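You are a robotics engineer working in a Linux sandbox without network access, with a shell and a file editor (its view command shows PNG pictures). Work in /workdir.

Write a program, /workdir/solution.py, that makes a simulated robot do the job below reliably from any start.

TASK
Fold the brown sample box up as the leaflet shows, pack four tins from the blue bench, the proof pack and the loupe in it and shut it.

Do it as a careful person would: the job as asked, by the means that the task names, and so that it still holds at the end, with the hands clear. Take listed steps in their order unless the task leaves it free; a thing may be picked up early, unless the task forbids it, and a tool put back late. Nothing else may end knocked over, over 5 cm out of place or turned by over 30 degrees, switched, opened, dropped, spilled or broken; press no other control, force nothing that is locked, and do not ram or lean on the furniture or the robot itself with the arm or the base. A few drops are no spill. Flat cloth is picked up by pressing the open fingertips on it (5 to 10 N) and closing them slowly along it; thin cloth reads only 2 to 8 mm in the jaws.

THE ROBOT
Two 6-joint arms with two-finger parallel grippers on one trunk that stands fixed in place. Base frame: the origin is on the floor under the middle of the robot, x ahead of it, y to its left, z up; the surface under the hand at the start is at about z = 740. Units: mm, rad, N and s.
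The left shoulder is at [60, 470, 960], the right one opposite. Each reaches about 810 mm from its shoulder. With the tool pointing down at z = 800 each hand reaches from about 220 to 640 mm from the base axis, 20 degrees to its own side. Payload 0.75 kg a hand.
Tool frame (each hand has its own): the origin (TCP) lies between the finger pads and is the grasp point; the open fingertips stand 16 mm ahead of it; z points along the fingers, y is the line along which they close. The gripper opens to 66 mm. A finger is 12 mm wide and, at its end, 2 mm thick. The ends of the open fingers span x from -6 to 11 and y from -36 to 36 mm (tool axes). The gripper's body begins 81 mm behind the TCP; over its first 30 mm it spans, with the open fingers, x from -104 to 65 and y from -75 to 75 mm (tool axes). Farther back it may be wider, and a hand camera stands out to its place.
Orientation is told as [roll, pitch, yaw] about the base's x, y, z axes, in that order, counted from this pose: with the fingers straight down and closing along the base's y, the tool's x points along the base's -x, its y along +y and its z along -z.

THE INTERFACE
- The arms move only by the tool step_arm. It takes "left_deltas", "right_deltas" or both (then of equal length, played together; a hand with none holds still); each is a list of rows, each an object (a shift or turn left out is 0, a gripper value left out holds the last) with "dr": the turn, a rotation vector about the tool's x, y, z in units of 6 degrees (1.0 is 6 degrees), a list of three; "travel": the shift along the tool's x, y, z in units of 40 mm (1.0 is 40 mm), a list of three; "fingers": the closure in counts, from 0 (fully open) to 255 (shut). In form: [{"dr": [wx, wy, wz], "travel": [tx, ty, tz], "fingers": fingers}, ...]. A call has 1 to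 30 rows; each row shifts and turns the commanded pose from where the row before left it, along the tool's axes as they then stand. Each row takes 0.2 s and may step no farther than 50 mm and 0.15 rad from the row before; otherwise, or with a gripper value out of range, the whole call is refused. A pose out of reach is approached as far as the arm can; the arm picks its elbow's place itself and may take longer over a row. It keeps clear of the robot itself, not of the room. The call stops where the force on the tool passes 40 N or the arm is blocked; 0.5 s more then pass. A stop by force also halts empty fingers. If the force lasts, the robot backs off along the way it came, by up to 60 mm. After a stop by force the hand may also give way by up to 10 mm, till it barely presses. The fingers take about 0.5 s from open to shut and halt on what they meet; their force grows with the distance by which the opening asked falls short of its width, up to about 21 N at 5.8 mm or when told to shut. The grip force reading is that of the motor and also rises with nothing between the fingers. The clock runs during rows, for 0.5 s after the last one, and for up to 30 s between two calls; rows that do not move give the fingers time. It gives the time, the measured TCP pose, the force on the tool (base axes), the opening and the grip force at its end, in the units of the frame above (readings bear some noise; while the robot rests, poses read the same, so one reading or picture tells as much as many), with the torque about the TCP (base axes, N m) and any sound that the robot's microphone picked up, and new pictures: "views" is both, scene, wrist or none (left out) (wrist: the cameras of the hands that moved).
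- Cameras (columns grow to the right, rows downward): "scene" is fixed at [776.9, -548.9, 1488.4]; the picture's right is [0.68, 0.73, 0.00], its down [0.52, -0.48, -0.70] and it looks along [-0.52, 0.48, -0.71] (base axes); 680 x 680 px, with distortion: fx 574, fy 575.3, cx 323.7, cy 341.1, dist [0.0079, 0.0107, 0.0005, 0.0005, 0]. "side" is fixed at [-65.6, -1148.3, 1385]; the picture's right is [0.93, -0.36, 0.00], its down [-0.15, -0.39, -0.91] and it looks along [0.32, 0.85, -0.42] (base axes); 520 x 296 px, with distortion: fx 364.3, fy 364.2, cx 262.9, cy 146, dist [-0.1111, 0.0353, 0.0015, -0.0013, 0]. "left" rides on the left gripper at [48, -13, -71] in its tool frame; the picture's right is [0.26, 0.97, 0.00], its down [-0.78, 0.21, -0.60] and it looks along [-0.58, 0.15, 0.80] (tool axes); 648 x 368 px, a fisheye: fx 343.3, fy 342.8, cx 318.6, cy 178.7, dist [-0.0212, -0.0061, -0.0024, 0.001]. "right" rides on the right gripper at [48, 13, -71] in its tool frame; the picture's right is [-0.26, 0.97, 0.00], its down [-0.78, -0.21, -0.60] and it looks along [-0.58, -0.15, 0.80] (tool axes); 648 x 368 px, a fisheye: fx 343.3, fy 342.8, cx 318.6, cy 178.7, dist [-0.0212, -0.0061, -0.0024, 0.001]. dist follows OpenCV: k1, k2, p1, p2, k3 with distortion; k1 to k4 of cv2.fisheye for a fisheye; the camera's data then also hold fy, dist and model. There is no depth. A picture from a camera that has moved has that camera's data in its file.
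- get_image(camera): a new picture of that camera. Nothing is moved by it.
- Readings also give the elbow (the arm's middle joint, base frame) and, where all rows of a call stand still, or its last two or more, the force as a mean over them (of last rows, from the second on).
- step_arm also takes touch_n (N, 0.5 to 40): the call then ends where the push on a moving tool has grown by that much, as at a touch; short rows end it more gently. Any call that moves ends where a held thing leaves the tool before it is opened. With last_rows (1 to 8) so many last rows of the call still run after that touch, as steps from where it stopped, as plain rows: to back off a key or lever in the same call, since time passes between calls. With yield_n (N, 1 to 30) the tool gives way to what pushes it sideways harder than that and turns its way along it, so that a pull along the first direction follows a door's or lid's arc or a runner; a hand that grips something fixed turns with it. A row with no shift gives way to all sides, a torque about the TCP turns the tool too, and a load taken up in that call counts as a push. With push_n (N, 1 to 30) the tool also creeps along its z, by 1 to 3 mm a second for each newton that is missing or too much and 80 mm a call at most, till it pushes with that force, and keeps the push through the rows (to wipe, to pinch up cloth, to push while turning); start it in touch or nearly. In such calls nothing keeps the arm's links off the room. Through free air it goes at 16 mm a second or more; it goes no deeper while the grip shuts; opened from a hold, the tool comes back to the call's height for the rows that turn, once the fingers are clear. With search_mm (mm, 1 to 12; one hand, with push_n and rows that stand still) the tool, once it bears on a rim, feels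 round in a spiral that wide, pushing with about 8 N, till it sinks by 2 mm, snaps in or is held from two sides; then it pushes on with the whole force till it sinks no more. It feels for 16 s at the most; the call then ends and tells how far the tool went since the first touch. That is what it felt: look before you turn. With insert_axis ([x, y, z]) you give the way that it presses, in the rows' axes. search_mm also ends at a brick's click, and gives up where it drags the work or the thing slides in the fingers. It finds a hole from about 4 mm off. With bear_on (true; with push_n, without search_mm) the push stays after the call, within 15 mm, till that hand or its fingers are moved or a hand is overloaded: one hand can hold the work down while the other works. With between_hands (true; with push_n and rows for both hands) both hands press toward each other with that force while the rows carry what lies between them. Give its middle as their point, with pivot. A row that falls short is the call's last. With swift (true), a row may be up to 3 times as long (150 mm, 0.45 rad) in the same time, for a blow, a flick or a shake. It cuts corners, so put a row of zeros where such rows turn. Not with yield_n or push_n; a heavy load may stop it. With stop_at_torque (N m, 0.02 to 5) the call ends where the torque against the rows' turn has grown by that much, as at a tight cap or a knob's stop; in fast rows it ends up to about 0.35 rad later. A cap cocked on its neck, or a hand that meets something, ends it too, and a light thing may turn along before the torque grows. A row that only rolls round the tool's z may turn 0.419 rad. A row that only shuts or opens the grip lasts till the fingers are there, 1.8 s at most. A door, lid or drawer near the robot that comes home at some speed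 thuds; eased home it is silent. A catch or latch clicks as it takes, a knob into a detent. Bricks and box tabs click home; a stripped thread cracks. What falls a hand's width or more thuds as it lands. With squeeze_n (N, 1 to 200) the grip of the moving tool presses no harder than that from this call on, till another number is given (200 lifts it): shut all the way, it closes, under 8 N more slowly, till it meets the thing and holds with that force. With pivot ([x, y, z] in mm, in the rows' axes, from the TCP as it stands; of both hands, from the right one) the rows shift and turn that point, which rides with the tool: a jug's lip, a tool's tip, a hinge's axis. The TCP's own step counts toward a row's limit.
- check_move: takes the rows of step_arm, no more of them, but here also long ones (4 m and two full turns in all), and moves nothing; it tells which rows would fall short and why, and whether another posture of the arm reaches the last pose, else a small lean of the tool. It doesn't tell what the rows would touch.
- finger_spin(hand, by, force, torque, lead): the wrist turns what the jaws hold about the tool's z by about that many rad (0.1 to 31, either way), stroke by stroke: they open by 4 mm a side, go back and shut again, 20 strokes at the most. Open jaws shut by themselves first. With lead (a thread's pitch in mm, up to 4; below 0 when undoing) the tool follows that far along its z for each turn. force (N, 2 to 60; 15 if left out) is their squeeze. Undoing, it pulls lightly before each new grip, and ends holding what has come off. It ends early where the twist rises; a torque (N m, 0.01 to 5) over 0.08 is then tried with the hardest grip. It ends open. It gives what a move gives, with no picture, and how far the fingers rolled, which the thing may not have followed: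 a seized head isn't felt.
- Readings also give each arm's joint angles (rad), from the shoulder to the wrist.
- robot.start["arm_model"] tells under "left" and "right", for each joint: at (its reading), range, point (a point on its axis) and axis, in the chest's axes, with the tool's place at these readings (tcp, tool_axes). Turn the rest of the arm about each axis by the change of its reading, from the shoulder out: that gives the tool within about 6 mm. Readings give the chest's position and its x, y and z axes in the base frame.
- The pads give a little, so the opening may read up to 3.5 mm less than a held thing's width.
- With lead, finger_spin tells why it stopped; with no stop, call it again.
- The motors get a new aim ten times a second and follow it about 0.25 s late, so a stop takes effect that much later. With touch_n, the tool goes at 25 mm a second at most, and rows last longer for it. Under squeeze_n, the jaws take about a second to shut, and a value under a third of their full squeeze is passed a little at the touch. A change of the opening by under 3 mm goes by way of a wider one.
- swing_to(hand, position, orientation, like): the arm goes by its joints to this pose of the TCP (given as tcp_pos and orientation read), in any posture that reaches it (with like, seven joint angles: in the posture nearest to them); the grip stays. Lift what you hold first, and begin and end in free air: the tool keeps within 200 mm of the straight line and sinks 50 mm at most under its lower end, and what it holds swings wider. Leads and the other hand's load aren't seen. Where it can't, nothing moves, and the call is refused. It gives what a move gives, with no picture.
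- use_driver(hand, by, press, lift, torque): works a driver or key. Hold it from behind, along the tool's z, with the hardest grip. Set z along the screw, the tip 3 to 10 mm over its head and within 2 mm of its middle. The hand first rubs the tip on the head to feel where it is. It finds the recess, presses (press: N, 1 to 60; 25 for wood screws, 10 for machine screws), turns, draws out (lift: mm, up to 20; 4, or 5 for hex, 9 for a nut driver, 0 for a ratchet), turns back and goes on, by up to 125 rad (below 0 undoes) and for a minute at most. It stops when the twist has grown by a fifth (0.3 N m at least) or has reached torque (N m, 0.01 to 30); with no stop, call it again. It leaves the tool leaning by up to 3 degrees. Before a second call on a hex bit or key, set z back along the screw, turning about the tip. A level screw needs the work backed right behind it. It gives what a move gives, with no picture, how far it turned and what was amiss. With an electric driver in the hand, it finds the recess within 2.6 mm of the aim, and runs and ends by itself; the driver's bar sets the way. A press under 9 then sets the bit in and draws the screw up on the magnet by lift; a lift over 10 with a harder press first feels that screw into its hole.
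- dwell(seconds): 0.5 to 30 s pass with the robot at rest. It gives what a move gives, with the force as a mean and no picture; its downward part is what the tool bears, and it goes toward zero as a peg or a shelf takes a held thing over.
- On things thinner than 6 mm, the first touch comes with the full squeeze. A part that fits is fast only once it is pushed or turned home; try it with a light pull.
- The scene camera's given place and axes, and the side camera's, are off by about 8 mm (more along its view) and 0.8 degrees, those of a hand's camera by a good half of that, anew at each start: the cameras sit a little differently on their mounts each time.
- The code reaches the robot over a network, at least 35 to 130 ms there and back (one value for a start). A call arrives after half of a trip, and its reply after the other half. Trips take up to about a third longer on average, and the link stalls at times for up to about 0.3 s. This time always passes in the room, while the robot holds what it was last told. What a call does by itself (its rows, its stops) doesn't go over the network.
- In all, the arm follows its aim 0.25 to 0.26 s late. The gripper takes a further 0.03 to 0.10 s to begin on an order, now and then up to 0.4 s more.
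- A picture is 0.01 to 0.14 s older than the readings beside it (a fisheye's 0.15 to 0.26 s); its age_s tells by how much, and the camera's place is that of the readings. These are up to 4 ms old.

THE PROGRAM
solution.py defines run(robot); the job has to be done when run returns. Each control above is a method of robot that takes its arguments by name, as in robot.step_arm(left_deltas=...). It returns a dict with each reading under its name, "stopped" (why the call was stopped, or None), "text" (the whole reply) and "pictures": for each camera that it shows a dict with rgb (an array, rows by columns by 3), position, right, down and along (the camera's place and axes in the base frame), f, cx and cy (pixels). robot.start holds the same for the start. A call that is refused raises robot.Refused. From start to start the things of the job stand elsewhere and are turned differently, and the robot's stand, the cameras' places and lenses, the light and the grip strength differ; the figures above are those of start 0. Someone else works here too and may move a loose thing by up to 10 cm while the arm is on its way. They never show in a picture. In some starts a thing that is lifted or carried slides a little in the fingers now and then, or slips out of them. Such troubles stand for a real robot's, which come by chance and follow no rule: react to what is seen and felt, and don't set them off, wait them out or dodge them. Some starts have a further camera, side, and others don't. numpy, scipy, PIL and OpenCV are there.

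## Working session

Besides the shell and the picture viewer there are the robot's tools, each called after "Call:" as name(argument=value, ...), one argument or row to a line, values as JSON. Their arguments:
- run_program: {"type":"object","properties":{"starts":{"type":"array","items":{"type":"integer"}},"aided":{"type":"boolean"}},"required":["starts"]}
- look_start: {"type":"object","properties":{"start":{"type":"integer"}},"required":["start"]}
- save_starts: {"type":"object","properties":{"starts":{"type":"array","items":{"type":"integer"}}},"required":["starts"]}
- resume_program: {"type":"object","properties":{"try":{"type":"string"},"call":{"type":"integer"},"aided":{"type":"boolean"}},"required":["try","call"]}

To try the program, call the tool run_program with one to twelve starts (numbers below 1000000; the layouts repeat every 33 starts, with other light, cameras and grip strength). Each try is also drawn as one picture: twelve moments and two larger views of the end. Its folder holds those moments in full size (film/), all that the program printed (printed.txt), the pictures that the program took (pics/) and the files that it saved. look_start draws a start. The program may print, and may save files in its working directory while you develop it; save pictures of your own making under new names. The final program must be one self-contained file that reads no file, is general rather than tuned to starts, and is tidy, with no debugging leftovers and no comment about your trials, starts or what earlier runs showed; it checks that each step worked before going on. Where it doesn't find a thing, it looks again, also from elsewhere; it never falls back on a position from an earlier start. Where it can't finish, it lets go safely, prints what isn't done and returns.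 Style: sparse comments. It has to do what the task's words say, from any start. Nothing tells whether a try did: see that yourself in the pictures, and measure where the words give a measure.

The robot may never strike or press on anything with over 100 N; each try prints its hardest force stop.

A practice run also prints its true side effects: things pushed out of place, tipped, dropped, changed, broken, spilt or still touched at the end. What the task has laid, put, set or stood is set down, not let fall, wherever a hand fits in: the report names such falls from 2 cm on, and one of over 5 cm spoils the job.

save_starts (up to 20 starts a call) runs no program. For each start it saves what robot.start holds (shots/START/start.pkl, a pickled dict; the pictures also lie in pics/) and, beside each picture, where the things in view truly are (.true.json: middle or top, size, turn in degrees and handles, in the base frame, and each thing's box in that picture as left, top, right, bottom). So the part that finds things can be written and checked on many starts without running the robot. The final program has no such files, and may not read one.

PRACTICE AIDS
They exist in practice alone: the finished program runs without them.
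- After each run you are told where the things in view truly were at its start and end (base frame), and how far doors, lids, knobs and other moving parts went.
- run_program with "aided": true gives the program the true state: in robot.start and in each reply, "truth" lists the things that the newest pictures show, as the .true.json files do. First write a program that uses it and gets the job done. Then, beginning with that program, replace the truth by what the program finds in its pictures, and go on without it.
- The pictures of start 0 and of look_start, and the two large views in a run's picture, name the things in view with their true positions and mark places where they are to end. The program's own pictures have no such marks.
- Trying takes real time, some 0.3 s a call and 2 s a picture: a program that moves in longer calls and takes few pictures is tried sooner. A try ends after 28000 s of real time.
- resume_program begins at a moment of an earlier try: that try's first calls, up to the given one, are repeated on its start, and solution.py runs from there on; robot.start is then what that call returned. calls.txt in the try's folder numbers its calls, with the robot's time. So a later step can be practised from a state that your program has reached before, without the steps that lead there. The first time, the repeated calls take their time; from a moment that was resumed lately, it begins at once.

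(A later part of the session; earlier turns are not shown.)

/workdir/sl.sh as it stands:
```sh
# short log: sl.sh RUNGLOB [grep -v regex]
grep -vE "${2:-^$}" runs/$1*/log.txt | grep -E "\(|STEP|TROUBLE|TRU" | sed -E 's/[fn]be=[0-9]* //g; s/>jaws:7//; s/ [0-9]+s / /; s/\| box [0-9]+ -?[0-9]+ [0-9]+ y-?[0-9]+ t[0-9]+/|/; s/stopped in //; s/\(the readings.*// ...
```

```bash
cd /workdir; for s in 3322 3331; do sh sl.sh 088_start$s | grep -A12 "STEP 9" | sed -E 's/[fn]fe=[0-9]* //g; s/L\(.* R\(/R(/; s/[a-z_0-9:]*>//' | tail -11; done; grep -h "roll_inner_wall:11" runs/0[67]*/log.txt | sed -E 's/.* w([0-9.]+).*/\1/' | tr '\n' ' '
```

```text
279 turn_inner_wall:7 R(-0,-166,56) e(-2.6,0.4,-2.8) F(1,0,6) w65.5 | back=3 front=35 top=46
280 turn_inner_wall:8 R(-0,-89,51) e(1.5,-0.8,0.3) F(-5,-8,7) w65.5 | back=3 front=83 inner=5 top=66
281 turn_inner_wall:10 R(-0,-86,44) e(1.2,-1.3,-1.6) F(-5,-6,7) w65.7 | back=3 front=83 inner=9 top=82
282 roll_inner_wall:8 R(-0,-68,9) e(-5.6,2.2,-6.2) F(-3,-1,4) w28.5 | back=3 front=88 inner=58 top=95
283 roll_inner_wall:10 R(-0,-77,9) e(-5.4,3.2,-3.8) F(10,15,-8) w10.9 | back=3 front=90 inner=107 top=70
284 roll_inner_wall:11 R(-0,-77,9) e(-5.2,2.1,-4.0) F(5,8,-8) w8.2 | back=3 front=90 inner=110 top=71
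285 roll_inner_wall:15 R(-0,-77,9) e(-3.0,-0.5,-3.9) F(9,13,-7) w16.5 | back=2 front=90 inner=109 top=70
286 roll_inner_wall:16 R(-0,-77,9) e(-3.2,-0.7,-3.7) F(2,4,-8) w16.7 | back=2 front=90 inner=109 top=70
287 drag_tabs:5 R(-0,-78,20) e(-2.9,0.0,-3.4) F(0,2,4) w16.4 | front=90 inner=109 top=70
288 drag_tabs:6 R(-0,-78,20) e(-2.9,0.3,-4.1) F(1,4,6) w8.2 | front=90 inner=109 top=71
290 drag_tabs:9 R(-0,-78,20) e(-3.2,-0.1,-9.4) F(5,8,23) w8.7 HEARD click, click | front=90 inner=100 top=80
268 turn_inner_wall:7 R(-0,-170,55) e(-0.7,-0.3,-3.5) F(2,1,6) w65.8 | front=36 top=48
269 turn_inner_wall:8 R(-0,-89,51) e(0.3,-0.2,-1.3) F(-8,-8,6) w65.5 | front=88 inner=5 top=65
270 turn_inner_wall:10 R(-0,-86,44) e(-0.0,-0.1,-2.6) F(-4,-6,8) w65.8 | front=88 inner=8 top=78
271 roll_inner_wall:8 R(-0,-68,9) e(-1.9,-2.0,-6.8) F(-3,-3,6) w27.8 | front=88 inner=57 top=97
272 roll_inner_wall:10 R(-0,-77,9) e(-2.4,3.2,-3.6) F(8,12,-6) w19.0 | back=2 front=88 inner=84 top=81
273 roll_inner_wall:11 R(-0,-77,9) e(-2.4,2.4,-3.9) F(7,10,-6) w17.2 | back=2 front=89 inner=91 top=77
274 roll_inner_wall:8 R(-0,-68,9) e(-2.0,-8.0,-7.1) F(-11,-16,15) w25.0 | front=88 inner=87 top=78
275 roll_inner_wall:10 R(-0,-77,9) e(-2.5,0.5,-5.5) F(10,13,-1) w14.0 | front=89 inner=101 top=72
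276 roll_inner_wall:11 R(-0,-77,9) e(-2.3,-1.7,-6.2) F(7,11,-1) w8.3 | front=90 inner=109 top=71
277 roll_inner_wall:15 R(-0,-77,9) e(-0.7,-2.6,-6.1) F(8,12,-6) w16.4 | front=90 inner=108 top=70
278 roll_inner_wall:16 R(-0,-77,9) e(-0.2,-2.2,-3.9) F(7,9,-7) w16.4 | front=90 inner=108 top=70
66.0 64.4 64.3 65.2 65.4 65.0 65.0 64.2 66.0 65.1 64.6 65.9 65.9 65.6 65.3 65.7 64.6 65.6 65.6 65.6 65.9 65.9 65.9 65.9 65.9 65.9 65.9 42.9 65.8 65.9 65.7 66.0 65.8 65.8 66.0 66.0 65.8 66.0 65.8 65.4 65.5 65.8 65.8 65.5 65.5 65.9 65.8 66.0 66.0 66.0 8.4 8.1 8.4 16.0 8.3 8.1 8.4 311 664s lock_front:4>roll_inner_wall:11 312 664s lock_front:4>roll_inner_wall:11 313 665s lock_front:4>roll_inner_wall:11 8.5 8.5 258 605s lock_front:4>roll_inner_wall:11 259 606s lock_front:4>roll_inner_wall:11 260 606s lock_front:4>roll_inner_wall:11 8.4 8.2 8.4 17.3 8.3 7.9 8.6 8.2 266 595s lock_front:4>roll_inner_wall:11 267 596s lock_front:4>roll_inner_wall:11 268 596s lock_front:4>roll_inner_wall:11 8.2 8.3 255 570s lock_front:4>roll_inner_wall:11 256 570s lock_front:4>roll_inner_wall:11 257 571s lock_front:4>roll_inner_wall:11 8.4 8.2 295 647s lock_front:4>roll_inner_wall:11 296 648s lock_front:4>roll_inner_wall:11 297 649s lock_front:4>roll_inner_wall:11 17.1 8.4 320 680s lock_front:4>roll_inner_wall:11 321 680s lock_front:4>roll_inner_wall:11 322 681s lock_front:4>roll_inner_wall:11 8.2 340 705s lock_front:4>roll_inner_wall:11 341 706s lock_front:4>roll_inner_wall:11 342 707s lock_front:4>roll_inner_wall:11 8.2 8.4 8.0 8.1 8.3 242 529s lock_front:4>roll_inner_wall:11 243 529s lock_front:4>roll_inner_wall:11 244 530s lock_front:4>roll_inner_wall:11 8.4 8.5 8.4 8.2 
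```

```bash
cd /workdir && wc -l src/*.py && cat src/job.py
```

```text
  216 src/arms.py
  137 src/bench.py
   82 src/dev.py
  957 src/job.py
  113 src/kin.py
  404 src/sight.py
   82 src/things.py
 1991 total


# Camera stations: x, distance to the hand's own side, height, then heading, tilt and lean in degrees.
LOOKOUT = (360, 290, 235, -105, 10, 0)
PEEK = (290, 30, 190, 0, -15, 0)
OVER_BLANK = [(330, 200, 290, 0, -20, 0), (330, 60, 190, -10, -5, 10), (290, 70, 100, 10, 0, 0),
              (380, 40, 140, -20, -10, 25), (380, 110, 110, -45, -10, 0), (400, 100, 150, -90, -10, 0),
              (440, 140, 110, -130, 0, 0), (400, 220, 120, -90, 15, 0), (400, 260, 130, -60, -15, -15)]
OVER_THINGS = [(420, 330, 260, 0, -12, 0), (300, 380, 280, 0, -25, 0)]
ELSEWHERE = [(330, 200, 290, 0, -20, 0), (430, 220, 270, -10, -5, 0), (400, 470, 260, -25, -10, 0),
             (330, 380, 250, -90, -25, 0)]
WHOLE_BENCH = (190, 780, -580, 620)

WORK_X, WORK_Y = 368.0, (-10.0, 4.0)
WALL_TOP = np.array([0, -EAR, 48.2])
SLOTS = np.array([(u, v) for u in (-56, 0, 56) for v in (-25, 29)])
SIDES = {-1: 'near', 1: 'far'}
OTHER = {'left': 'right', 'right': 'left'}
BENT = (24, 20, 44)
TRIES = 5


def station(hand, spot):
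    x, y, z, heading, tilt, lean = spot
    s = -SIGN[hand]
    return np.array([x, s * y, BENCH + z]), pointing(rot(Z * np.radians(s * heading)) @ X, tilt, Y * s, lean)


def raised(degrees, flat=Y, up=Z):
    return flat * np.cos(np.radians(degrees)) + up * np.sin(np.radians(degrees))


def backed(pose, distance):
    return pose[0] - pose[1][:, 2] * distance, pose[1]


def lifted(pose, distance):
    return pose[0] + Z * distance, pose[1]


def on_ear(hand, s, tilt, degrees, place, height=0.0, lean=0.0):
    """The jaws across the ear next to that hand, on a side that is so many degrees up."""
    point = [s * SIDE, -98 * SIGN[hand], CARD / 2 + height] + 22.3 * raised(degrees - 3.6, s * X)
    return Box(place).pose(point, pointing(Y * SIGN[hand], tilt, s * X, lean - degrees), TIP + X * 6 * np.sign(tilt))


def on_lid(back, lid, along, u=0.0):
    return np.array([u, END, CARD / 2]) + WALL * raised(back) + along * raised(back + lid)


class Worker:
    """What is known of the bench, and the moves that all steps share. Points are given in the box's frame."""

    def __init__(self, robot):
        self.rig = Rig(robot)
        self.arms = self.rig.arms
        self.cameras, self.box, self.bench, self.fixtures, self.work = {}, None, None, None, None
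        self.things, self.packed, self.holds, self.turns = [], [], {}, list(HANDS)
        self.doubted = np.zeros(2)

    def at(self, point, R, tip=TIP):
        return self.box.pose(point, R, tip)

    def guide(self, hand, R, tip=TIP):
        def go(*points, push=None, **options):
            if push is not None:
                self.arms[hand].want = self.box.frame[1] @ (np.zeros(3) + push)
            self.rig.move(hand, *[self.at(point, R, tip) for point in points], **options)
        return go

    def jaw_pose(self, u, v, z, lean, opening, side=1):
        return self.at([u, v, z], pointing(X, 0, Y, lean), TIP + Y * side * opening / 2)

    def jaws(self, hand, keys, u=0.0, side=1, step=5.0, hold=0):
        """Lead the fingertip on one side through keys of (v, z, lean, opening)."""
        path, openings = [self.arms[hand].goal], [self.arms[hand].asked]
        for key in keys:
            leg = line(path[-1], self.jaw_pose(u, *key, side), step, 0.08)
            path += leg
            openings += list(np.linspace(openings[-1], key[3], len(leg) + 1)[1:])
        self.rig.follow({hand: path[1:]}, openings[1:], hold)

    def clamp(self, hand, thinnest, thickest, what):
        self.rig.move(hand, opening=0, hold=3)
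        if self.arms[hand].opening > thickest:
            self.rig.move(hand, hold=2)
        require(thinnest <= self.arms[hand].opening <= thickest, f'{what} is not in the jaws')

    def pin(self, hand, point, force=17, opening=OPEN, tilt=48, lean=0):
        if self.holds.get(hand) == (*point, opening):
            return
        self.let_go(hand)
        point, R, tip = np.array(point), pointing(Y * SIGN[hand], tilt, X, lean), TIP + X * 5.5
        self.rig.fly({hand: self.at([*point[:2], 80], R, tip)}, opening=opening)
        go = self.guide(hand, R, tip)
        go(point + Z * 8, step=12)
        self.rig.settle(hand)
        go(point, step=4)
        self.rig.press(**{hand: -Z * force})
        self.holds[hand] = (*point, opening)

    def grab(self, hand, point, R, thickness=CARD):
        """Clamp a standing wall from above."""
        if self.holds.get(hand) == (*point, 0):
            return
        self.let_go(hand)
        self.rig.fly({hand: self.at([*point[:2], 80], R)}, opening=38)
        self.rig.move(hand, self.at(point, R), step=12)
        self.rig.settle(hand)
        self.clamp(hand, thickness / 3, thickness + 4, 'the wall')
        self.holds[hand] = (*point, 0)

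    def grab_front(self):
        self.grab('right', (0, -EAR, 15), pointing(X), 3 * CARD)

    def grab_side(self, hand, tilt=12):
        s = 1 if self.box.place.value[0] < 345 and self.box['far side'] >= 76 else -1
        self.grab(hand, (s * (SIDE + 1.5), -35 * SIGN[hand], 28 if self.packed else 20), pointing(Y * SIGN[hand], tilt))

    def tip_box(self, hand, hinge, axis, degrees):
        """Turn the box that this hand holds about an axis on the bench."""
        (p, R), centre = self.arms[hand].goal, self.box.point(hinge)
        turns = [rot(self.box.frame[1] @ axis * angle) for angle in np.radians(np.linspace(0, degrees, 6)[1:])]
        self.rig.move(hand, *[(centre + turn @ (p - centre), turn @ R) for turn in turns], step=10, hold=2)

    def stand_by(self, hand):
        self.let_go(hand)
        self.rig.fly({hand: station(hand, LOOKOUT)})

    def let_go(self, *hands):
        for hand in set(hands) & set(self.holds):
            self.rig.press(**{hand: 0})
            if self.holds.pop(hand)[-1] == 0:
                self.rig.move(hand, opening=38, hold=2)
            pose = self.arms[hand].goal
            self.rig.move(hand, lifted(pose, BENCH + 100 - pose[0][2]))

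    def retreat(self):
        """Draw both hands out of whatever they are in, the way the fingers point; one that pins the box goes last."""
        pins, self.holds = [hand for hand, hold in self.holds.items() if hold[-1]], {}
        for hand in set(HANDS) - set(pins):
            self.arms[hand].rest()
        for hand in sorted(HANDS, key=pins.count):
            arm = self.arms[hand]
            arm.rest()
            self.rig.move(hand, opening=min(OPEN, arm.opening + 14), hold=2, squeeze_n=200)
            self.rig.press(**{hand: 0})
            if arm.goal[0][2] < BENCH + 200:
                home = unit((shoulder(hand) - arm.goal[0]) * [1, 1, 0])
                p, R = backed(arm.goal, 60)
                up = max(0, BENCH + 200 - p[2])
                self.rig.move(hand, (p + home * 5, R), (p + home * (5 + up / 5) + Z * up, R), step=15)
            self.rig.fly({hand: station(hand, LOOKOUT)}, opening=OPEN)
        self.rig.anchor()

    def view(self, name):
        in_the_way = [] if name in HANDS else [hull for arm in self.arms.values() for hull in limbs(arm)]
        return View(self.cameras[name], self.rig.reply['pictures'][name], self.arms.get(name), in_the_way)

    def look(self, hands, spot, scene=True):
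        self.let_go(*hands)
        self.rig.fly({hand: station(hand, spot) for hand in hands}, opening=OPEN, hold=2,
                     views='both' if scene else 'wrist')
        return [self.view(name) for name in [*hands] + ['scene'] * scene]

    def locate(self, hands=HANDS, creases=None, spot=LOOKOUT):
        """Find the box anew, with the angles of the creases named as (likely, lowest, highest)."""
        box, views, before = self.box, self.look(hands, spot), self.box.place.value.copy()
        fits = []
        for anywhere in (False, True):
            box.lay(before)
            for name, angles in (creases or {}).items():
                box.expect(name, angles[0], 6)
            if anywhere:
                search(box, views, np.arange(-45, 46, 3))
                search(box, views, np.arange(-6, 7, 3))
            match(box, views, (20, 12))
            seek(box, views, creases or {})
            match(box, views, (12, 6, 3))
            fits.append((misfit(box, views) + 0.02 * anywhere, box.place, copy.deepcopy(box.folds)))
            if fits[0][0] < 0.04:
                break
        error, box.place, box.folds = min(fits, key=lambda fit: fit[0])
        if error > 0.3:
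            box.lay(before)
            require(spot != ELSEWHERE[0], 'the box is not in sight')
            return self.locate(HANDS, creases, ELSEWHERE[0])
        for thing in self.packed:
            thing.xy += (box.place.value - before)[:2]
        return views

    def survey(self):
        """Find the flat blank, learn from it how cameras and arms are off, and map the bench."""
        self.cameras = {'scene': Camera()}
        for hand, arm in self.arms.items():
            self.cameras[hand], arm.joints.value = Camera(arm.joints), np.zeros(6)
            arm.rest()
        views = self.look(HANDS, OVER_THINGS[1])
        first = views[-1]
        for hand in HANDS:
            for spot in OVER_BLANK + OVER_THINGS[:1]:
                views += self.look([hand], spot, scene=False)
        views += self.look(HANDS, LOOKOUT)
        earlier, self.box = self.box, calibrate(views)
        for arm in self.arms.values():
            arm.rest()
        confirmed = earlier and self.lies_at(earlier.place.value, 0.4)
        require(confirmed or not has_moved(first, views[-1], self.box), 'the blank was moved meanwhile')
        require(misfit(self.box, views) < (0.2 if confirmed else 0.06), 'the flat blank is not in sight')
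        self.bench = Bench(*overlay(views, MAP))
        if not self.find_loose(views):
            self.scan()
        self.bench.find_fixtures(self.box, self.things)
        self.fixtures = Room(self.bench, None, [])
        middle = self.box.point([0, 70, 0])[1] - 70
        self.work = np.array([WORK_X, np.clip(middle, *WORK_Y), 0.0])

    def missing(self, things):
        have = [thing.kind for thing in things]
        return [kind for kind, count in WANTED.items() for _ in range(count - have.count(kind))]

    def inside(self, points):
        centre, turn = self.box.frame
        return (np.abs((points[..., :2] - centre[:2]) @ turn[:2, :2]) < [SIDE - 8, END - 8]).all(-1)

    def take_stock(self, loose, packed):
        """Of all that seems to lie on the bench and in the box, keep the likeliest, as many as there are."""
        kept = []
        for thing in sorted(loose + packed, key=lambda thing: -thing.score):
            if thing.kind in self.missing(kept):
                kept.append(thing)
        self.things, self.packed = ([thing for thing in kept if thing in group] for group in (loose, packed))
        return not self.missing([thing for thing in kept if thing.score > 0.6])

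    def find_loose(self, views):
        loose = [thing for thing in find_things(views, WHOLE_BENCH)
                 if self.bench.inland[cells(thing.xy)] > 0 and not self.inside(thing.xy)]
        for thing in loose:
            thing.score -= 0.25 * (self.bench.height[cells(thing.xy)] > 0)
        return self.take_stock(loose, self.packed)

    def scan(self):
        views = []
        for spots in (OVER_THINGS + ELSEWHERE[:1], ELSEWHERE[1:]):
            for spot in spots:
                views += self.look(HANDS, spot, scene=spot == spots[1])
            if self.find_loose(views):
                break


class Carrier(Worker):
    def room(self, without):
        return Room(self.bench, self.box, [thing for thing in self.things + self.packed if thing is not without])

    def hand_for(self, thing):
        return 'left' if thing.xy[1] > 0 else 'right'

    def grips(self, thing, room):
        """Tool axes that could take the thing up, the best first."""
        hand, options = self.hand_for(thing), []
        radial = np.arctan2(*(thing.xy - shoulder(hand)[:2])[::-1])
        headings = radial + np.radians(np.arange(-100, 101, 10))
        for heading in (thing.yaw, thing.yaw + np.pi) if thing.kind == 'proof pack' else headings:
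            for tilt in (0, 12, 24, 34, -12, -24):
                R = pointing(rot(Z * heading) @ X, tilt)
                if all(reachable(hand, holding(thing.xy, lift, R)) for lift in (0, 60)):
                    gap = room.around(np.r_[thing.xy, BENCH] + bulk(R, OPEN))
                    options.append((min(gap, 16) - 0.12 * abs(tilt) - abs(wrap(heading - radial / 2)), R))
        require(options, f'the {thing.kind} is out of reach')
        return [R for _, R in sorted(options, key=lambda option: -option[0])]

    def aloft(self, hand, pose):
        p, R = backed(pose, 170)
        home = unit((shoulder(hand) - p) * [1, 1, 0])
        return next(((p + home * d, R) for d in range(0, 90, 15) if reachable(hand, (p + home * d, R))), (p, R))

    def pick(self, thing, R):
        hand = self.hand_for(thing)
        self.rig.fly({hand: self.aloft(hand, holding(thing.xy, 0, R))}, opening=OPEN)
        self.rig.move(hand, backed(holding(thing.xy, 0, R), 65), hold=2, views='wrist')
        (x, y), view = thing.xy, self.view(hand)
        found = [other for other in find_things([view], (x - 70, x + 70, y - 70, y + 70))
                 if other.kind == thing.kind and np.linalg.norm(other.xy - thing.xy) < 12]
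        if found:
            R = rot(Z * wrap(2 * (found[0].yaw - thing.yaw)) / 2) @ R
            thing.xy, thing.yaw = found[0].xy, found[0].yaw
        else:
            # Glare can hide it from close up: go on only if another scan has shown it in the same place.
            doubted, self.doubted = self.doubted, thing.xy
            require(np.linalg.norm(doubted - thing.xy) < 6, f'the {thing.kind} is gone from its place')
        pose = holding(thing.xy, 0, R)
        self.rig.move(hand, backed(pose, 26))
        self.rig.settle(hand)
        self.rig.move(hand, pose, step=9)
        require(self.arms[hand].pose[0][2] < pose[0][2] + 7, f'a finger came down on the {thing.kind}')
        self.clamp(hand, WIDTH[thing.kind] - 5, WIDTH[thing.kind] + 2, f'the {thing.kind}')
        return R

    def bring(self, thing, R, route, end):
        """Carry the thing along a route and set it down at a pose, or back where it was if that fails."""
        hand = self.hand_for(thing)
        arm, width = self.arms[hand], WIDTH[thing.kind]

        def set_down(pose):
            self.rig.move(hand, lifted(pose, 12), step=12, carrying=True)
            self.rig.settle(hand)
            self.rig.move(hand, pose, step=5, hold=1, carrying=True)
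            require(arm.opening > width - 8, f'the {thing.kind} slipped out')
            require(arm.pose[0][2] < pose[0][2] + 13, f'the {thing.kind} came down on something')
            self.rig.move(hand, opening=width + 7, hold=3)
            self.rig.move(hand, lifted(pose, 24), lifted(pose, 55), step=12)
< truncated lines 321-665 >
...), (-87, 38, -45, OPEN), (-87, 38, -45, 32)], side=-1,
                  hold=2)
        self.arms['right'].want = 2 * Y - 3 * Z
        self.jaws('right', [(-86, 35, -15, 32)], side=-1, step=3)
        return [(-55, 26, -4, 32)]

    def roll_inner_wall(self):
        """Bring the inner wall down with one finger and pinch it against the front wall."""
        arm, first, fold = self.arms['right'], self.box['front'], self.box['top'] + self.box['inner']
        self.pin('left', (0, 68, CARD), opening=40)
        self.rig.clicks = 0
        keys = self.turn_inner_wall(first, fold) if fold < 70 else self.prop_front_wall(first)
        for push in (5, 7, 10):
            arm.want = -push * Z
            self.jaws('right', keys + [(-55, 9, 0, 27)], step=3, hold=2)
            arm.want, self.arms['left'].want, keys = -2 * Z, -10 * Z, []
            self.jaws('right', [(-72, 9, 0, 11)], step=2.5)
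            self.rig.move('right', opening=0, hold=3)
            if not 11 <= arm.opening < 28:
                break
        require(2 * CARD < arm.opening < 11, 'it does not close on the ears')
        self.rig.move('right', opening=16, hold=2)
        self.rig.press(right=0)
        for name in ('front', 'top', 'inner', 'near side', 'far side', 'near front ear', 'far front ear'):
            self.box.expect(name, 90, 2)

    def seat_tabs(self, u):
        """Press on the top of the double wall."""
        arm, top, go = self.arms['right'], WALL_TOP + [u, 1, 1], self.guide('right', pointing(Y))
        self.rig.fly({'right': self.at(top + Z * 25, pointing(Y))}, opening=0)
        go(top + Z * 7, step=8)
        self.rig.settle('right')
        go(top, step=4)
        for force in (6, 12, 20):
            go(push=-force * Z, hold=4)
            require(arm.pose[0][2] > arm.goal[0][2] - 6, 'the wall does not stand')
        self.rig.press(right=0)
        go(top + Z * 45)

    def drag_tabs(self):
        """Pinched and drawn down, the inner wall takes its tabs into the slots."""
        go = self.guide('right', pointing(X))
        for height, squeeze in ((20, 14), (16, 11), (22, 11), (14, 9)):
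            if self.rig.clicks < 2:
                go([0, -EAR, height + 7], [0, -EAR, height], step=8, hold=1)
                go(opening=0, hold=4)
                if self.arms['right'].opening < 11:
                    go(hold=2, squeeze_n=squeeze)
                    go(push=-24 * Z, hold=13)
                    self.rig.press(right=0)
                go(opening=15, hold=2, squeeze_n=200)
        go(opening=38, hold=2)
        go([0, -EAR, 85], step=15)
        require(self.rig.clicks, 'its tabs do not click into their slots')

    def lock_front(self):
        self.haul()
        self.let_go('right')
        if self.box['front'] <= 80 or self.box['top'] + self.box['inner'] < 150:
            self.roll_inner_wall()
        else:
            self.rig.fly({'right': self.at([0, -EAR, 80], pointing(X))}, opening=50)
        self.drag_tabs()
        for u in (0, -50, 50):
            if u == 0 or self.rig.clicks < 2:
                self.seat_tabs(u)
        self.locate(['right'], {'front': (90, 0, 96)})
        require(self.box['front'] > 80, 'it springs open again')

    def raise_back(self):
        """Tip the box towards its front, which lifts the lid's edge off the bench, and get a finger under it."""
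        if self.box['back'] > 30:
            return
        self.haul()
        self.let_go('left')
        self.rig.fly({'left': self.jaw_pose(0, 335, 110, 45, OPEN)}, opening=OPEN)
        self.grab_front()
        self.rig.press(right=-3 * Z)

        def swing(*keys, radius=205, step=12):
            self.jaws('left', [(*on_lid(angle, 0, radius - WALL)[1:], lean, min(OPEN, 36 + lean))
                               for angle, lean in keys], step=step)

        self.jaws('left', [(335, 30, 45, OPEN)], step=20)
        self.tip_box('right', -83 * Y, X, 15)
        self.jaws('left', [(295, 20, 45, OPEN)], step=8)
        self.tip_box('right', -83 * Y, X, -15)
        self.rig.press(right=-15 * Z)
        swing((15, 45), (30, 45), (45, 40), (60, 30), (80, 15), (100, 5))
        self.rig.wait(8)
        swing((75, 15), (55, 35), (42, 35), step=25)
        swing((44, 35), radius=270, step=25)
        self.box.expect('lid', 0, 3)
        self.box.expect('flap', 0, 5)
        self.locate(['left'], {'back': (43, 0, 96)})
        require(self.box['back'] > 30, 'it does not stand')

    def crease(self, name, pose, top, enough, away):
        """Take a panel of the raised lid in the left jaws, bend it well past square and let it spring back."""
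        first, rest = max(self.box[name], 0), 0.57 * top
        self.rig.fly({'left': backed(pose(first), away)}, opening=OPEN)
        self.rig.move('left', pose(first), step=15)
        self.clamp('left', 1, 5, 'it')
        self.rig.move('left', *map(pose, np.linspace(first, top, 10)[1:]), hold=1)
        self.rig.wait(6)
        held = self.arms['left'].opening >= 1
        self.rig.move('left', *map(pose, np.linspace(top, rest, 5)[1:]))
        self.rig.move('left', opening=35, hold=2)
        self.rig.move('left', backed(pose(rest), away))
        self.locate(['left'], {'back': (self.box['back'], 0, 96),
                               name: (rest, rest - 16, rest + 8) if held else (0, 0, 96)})
        require(self.box[name] > enough, 'it does not stay in')

    def fold_wing(self, s):
        name, back, lid = SIDES[s] + ' wing', self.box['back'], self.box['lid']

        def pose(degrees):
            wing = partial(raised, flat=s * X, up=raised(back + lid + 90))
            fingers = -raised(np.interp(degrees, [50, 135], [0, 28]), raised(back + lid), wing(degrees))
            return self.at(on_lid(back, lid, 104, s * WING) + 21 * wing(degrees), axes_of(fingers, -wing(degrees + 90)))

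        if self.box[name] <= 55:
            self.grab_front()
            self.rig.press(right=-15 * Z)
            self.crease(name, pose, 138, 55, 110)

    def fold_flap(self):
        start = self.box['back'] + 0.77 * self.box['lid']

        def pose(degrees):
            back = np.interp(degrees, [0, 130], [start, 15])
            point = on_lid(back, 0, LID) + 8 * raised(back + degrees)
            return self.at(point, pointing(X, 0, Y, 90 - back - degrees))

        if self.box['flap'] <= 58:
            self.pin('right', WALL_TOP + X * 10, 12)
            self.crease('flap', pose, 130, 58, 70)
        self.locate(['right'])
        self.haul()

    def corner(self, slope, lean, u, along, swing, dip, finger, lift=0.0, opening=OPEN):
        """One fingertip on the lid; the other lies 'swing' degrees round from its front and 'dip' degrees under it."""
        normal = raised(slope - 90)
        other = raised(-dip, raised(swing, raised(slope), X), normal)
        R = axes_of(other * (raised(lean) @ other) - raised(lean), -other * finger)
        point = on_lid(90, slope - 90, along, u) + (CARD / 2 + lift + 6 * abs(R[:, 0] @ normal)) * normal
        return self.at(point, R, TIP + Y * finger * opening / 2)

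    def far_wing(self, slope, inset, along=95, swing=90, dip=20, lift=0):
        return self.corner(slope, np.interp(slope, [131, 153], [41, 50]), 31.5 - inset, along, swing, dip, 1, lift)

    def near_wing(self, slope, inset, lift=2):
        return self.corner(slope, np.interp(slope, [131, 152], [85, 100]), inset - 31.5, 105, -90, 20, -1, lift)

    def tuck_wings(self, slope):
        """Swing the lid over, and lower it with both wings pressed in; the left hand stays on it."""
        def behind(slope, along=125):
            back = min(slope, 90)
            return *(on_lid(back, slope - back, along) - CARD / 2 * raised(slope + 90))[1:], 45, OPEN

        rig, left, right, far_wing, near_wing = self.rig, *self.arms.values(), self.far_wing, self.near_wing
        if slope < 95:
            self.haul()
            self.pin('right', WALL_TOP + X * 10, 12)
            rig.fly({'left': self.jaw_pose(-10, 300, 200, 20, OPEN)})
            self.jaws('left', [behind(max(slope - 5, 5), 190)], u=-10, step=25)
            self.jaws('left', [behind(max(slope - 5, 5)), behind(slope + 15)], u=-10, step=14)
            self.jaws('left', [behind(angle) for angle in np.linspace(slope + 30, 131, 6)], u=38, step=12)
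            rig.move('left', far_wing(131, -7, 125, 0, -8), far_wing(131, -7, 120, 45, -8),
                     far_wing(131, -12, 110, 90, -8), far_wing(131, -12))
            self.holds.pop('right')
            rig.press(right=0)
            rig.move('right', self.at([0, -120, 75], pointing(Y, 40)), self.at([-70, -120, 190], pointing(Y, 10)))
        else:
            rig.fly({'left': far_wing(131, -12, lift=70), 'right': self.at([-70, -120, 190], pointing(Y, 10))})
            rig.move('left', far_wing(131, -12), step=10)
        rig.move('right', near_wing(131, -12, 50))
        rig.move('right', near_wing(131, -12), step=10)
        left.want, right.want = -3 * X, 3 * X
        rig.together((far_wing(131, 4), near_wing(131, 4)), hold=1)
        rig.together(*[(far_wing(angle, 4), near_wing(angle, 4)) for angle in (138, 146, 153)])
        require(left.pose[0][2] < left.goal[0][2] + 9, 'a wing is caught on a side wall')
        left.want, right.want = np.zeros(3), np.zeros(3)
        rig.together((far_wing(153, -10), near_wing(153, -10)))
        rig.move('right', near_wing(153, -10, 60))

    def shut(self):
        def flap(slope, inset, lift=0, dip=22, opening=54):
            return self.corner(slope, slope - 80, -30, 104.5 - inset, 0, dip, -1, lift, opening)

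        rig, left, right = self.rig, *self.arms.values()
        self.locate(HANDS, {'back': (self.box['back'], 0, 96), 'lid': (self.box['lid'], 0, 96)})
        wings_out = self.box['back'] + self.box['lid'] < 137
        if wings_out:
            self.tuck_wings(self.box['back'] + 0.75 * self.box['lid'])
            off_lid = self.far_wing(153, -10, lift=25)
            self.locate(['right'], {'back': (90, 80, 96), 'lid': (62, 48, 72)})
        rig.fly({'right': flap(151, -22, 60)}, opening=54)
        rig.move('right', flap(151, -22, 20), step=10)
        rig.settle('right')
        rig.move('right', flap(155, -22), step=6)
        go = self.guide('left', pointing(Y, -40), TIP + X * 6)
        if wings_out:
            rig.move('left', off_lid, step=8)
            rig.move('left', backed(off_lid, 40))
            go([40, 90, 110], [0, 115, 70])
        else:
            rig.fly({'left': self.at([0, 120, 90], pointing(Y, -40))})
        go([-30, 100, 27], step=12)
        rig.settle('left')
        go([-30, 84, 27], step=4)

        left.want, right.want = -1.5 * Y, 1.5 * Y
        rig.move('right', flap(158, -18), flap(159, 5), step=5, hold=1)
        right.want = 1.5 * Y - 3 * Z
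        rig.move('right', flap(166, 5), flap(171, 5), flap(173, 5, 0, 19), step=4, hold=1)
        require(right.pose[0][2] < right.goal[0][2] + 7, 'the flap is caught on the front wall')
        right.want = -3 * Z
        rig.move('right', flap(175, 3, 0, 10, OPEN), flap(178, 3, 0, 0, OPEN), step=4, opening=OPEN)
        left.want = np.zeros(3)
        rig.move('right', flap(180, 3, 0, -10, OPEN), step=5)
        require(right.pose[0][2] < right.goal[0][2] + 10, 'the lid does not go down')
        rig.press(right=-8 * Z)
        rig.wait(10)
        rig.press(right=0)
        rig.together((self.at([0, 130, 80], pointing(Y, -40)), lifted(right.goal, 90)), step=20)
        rig.wait(3)
        for name in ('far wing', 'near wing', 'flap', 'far back ear', 'near back ear'):
            self.box.expect(name, 90, 1)
        self.locate(HANDS, {'lid': (90, 0, 96), 'back': (86, 72, 96)})
        require(self.box['back'] + self.box['lid'] > 175, 'the lid springs up again')

    def overhang(self):
        return self.bench.edge - min(self.box.point([-SIDE - CARD, v, 0])[0] for v in (-END, END))

    def push_in(self):
        if self.overhang() > 0:
            way, go = X * (self.overhang() + 22), self.guide('right', pointing(X))
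            touch = np.array([-SIDE - 12, 0, 32])
            self.rig.fly({'right': self.at(touch + [-14, 0, 60], pointing(X))}, opening=OPEN)
            go(touch - X * 14, step=12)
            go(touch + way, step=4, hold=1)
            go(touch + way - X * 14, touch + way + [-14, 0, 60], step=12)
            self.box.lay(self.box.place.value + way)
            self.locate()
            require(self.overhang() <= 0, 'it still juts out')

    def steps(self):
        yield 'find the blank and the things', self.survey, ()
        yield 'make room round the blank', self.make_room, None
        for s, side in SIDES.items():
            yield f'raise the {side} side', partial(self.raise_side, s), [side + ' side']
        for (sv, end), (su, side) in itertools.product(((1, 'back'), (-1, 'front')), SIDES.items()):
            yield f'fold the {side} {end} ear in', partial(self.fold_ear, su, sv), [f'{side} {end} ear']
        yield 'raise the front wall', self.raise_front, ['front', 'top']
        yield 'roll the inner wall over', self.lock_front, ['front', 'top', 'inner']
        yield 'raise the back wall', self.raise_back, ['back']
        for s in (1, -1):
            yield f'fold the {SIDES[s]} wing in', partial(self.fold_wing, s), ['back', SIDES[s] + ' wing']
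        yield 'fold the flap in', self.fold_flap, ['back', 'flap']
        total = sum(WANTED.values())
        for count in range(1, total + 1):
            yield f'pack thing {count} of {total}', partial(self.pack, count), None
        yield 'shut the lid', self.shut, ['back', 'lid']
        yield 'push the box in from the edge of the bench', self.push_in, ()

    def look_again(self, creases):
        """After a mishap: the box with the creases that were being worked, or else the loose things."""
        self.retreat()
        if self.bench:
            self.locate(HANDS, {name: (self.box[name], 0, 96) for name in creases or ()})
        if creases is None:
            if self.box['front'] > 80:
                self.turns.reverse()
                self.packed = self.look_inside(self.turns[0])
            self.scan()

    def insist(self, what, step, creases):
        for attempt in range(TRIES):
            try:
                if attempt:
                    self.look_again(creases)
                step()
                return True
            except (Trouble, ValueError, IndexError, cv2.error) as trouble:
                print(f'Attempt {attempt + 1} to {what} failed: {trouble}')
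        return False


def run(robot):
    folder = Folder(robot)
    steps = list(folder.steps())
    while steps and folder.insist(*steps[0]):
        steps.pop(0)
    if steps:
        try:
            folder.retreat()
        except Trouble as trouble:
            print(f'Could not draw the hands back: {trouble}')
        print('Not done: ' + '; '.join(step[0] for step in steps))
    else:
        print('The box is folded, packed and shut.')
```

```bash
cd /workdir && cat mk.py && cat exp/wedge.py && cat sl.sh
```

```text
# mk.py final | mk.py [last=N] [tries=N] [run=047_start33 step=K]
import sys,pickle,base64
o=dict(a.split('=') for a in sys.argv[1:] if '=' in a)
s=''.join(open(f'src/{f}.py').read() for f in('kin','arms','sight','things','bench','job'))
if 'final' not in sys.argv:
    st=None
    if 'run' in o:
        call,b=pickle.load(open(f"runs/{o['run']}/states.pkl",'rb'))[int(o['step'])];st=base64.b64encode(b);print('resume at call',call)
    s+=open('src/dev.py').read()+f"STATE={st!r}\nLAST={o.get('last',99)}\nSPIED=[{o.get('spy','')}]\n"+(f"TRIES={o['tries']}\n" if 'tries' in o else '')
    AT=None
    if 'at' in o:
        J=[j for j in pickle.load(open(f"runs/{o.get('jrun',o['run'])}/jrec.pkl",'rb')) if j[0]==int(o['at'])][0];AT=base64.b64encode(pickle.dumps(J));print('resume at',J[0])
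    s+=f"AT={AT!r}\n"
    if 'add' in o: s+=open(o['add']).read()
open('solution.py','w').write(s)

def wedge(self):
    self.box.lay([368.9,-6.7,-1.1/57.3]);self.box.expect('front',90,2)
    for a in self.arms.values(): a.rest()
    self.arms['right'].asked=0
    self.rig.anchor()
    arm=self.arms['right'];self.arms['left'].want=-10*Z;self.rig.clicks=0
    arm.goal=self.jaw_pose(0,-72,9,0,11)
    go=self.guide('right',pointing(X))
    for k in range(3):
        w=arm.opening
        self.jaws('right',[(-55,9,0,30),(-55,26,0,30)],step=4)
        go([0,-76,26],opening=0,hold=5,squeeze_n=10)
        go([0,-EAR,9],step=2.5,push=-8*Z,hold=2)
        go(hold=3,squeeze_n=200,push=-2*Z)
        if arm.opening<11:break
    require(arm.opening<11,'no')
    self.rig.move('right', opening=16, hold=2)
    self.rig.press(right=0)
    self.drag_tabs();self.seat_tabs(0)
Folder.lock_front=wedge
# short log: sl.sh RUNGLOB [grep -v regex]
grep -vE "${2:-^$}" runs/$1*/log.txt | grep -E "\(|STEP|TROUBLE|TRU" | sed -E 's/[fn]be=[0-9]* //g; s/>jaws:7//; s/ [0-9]+s / /; s/\| box [0-9]+ -?[0-9]+ [0-9]+ y-?[0-9]+ t[0-9]+/|/; s/stopped in //; s/\(the readings.*//' | cut -c1-170
```

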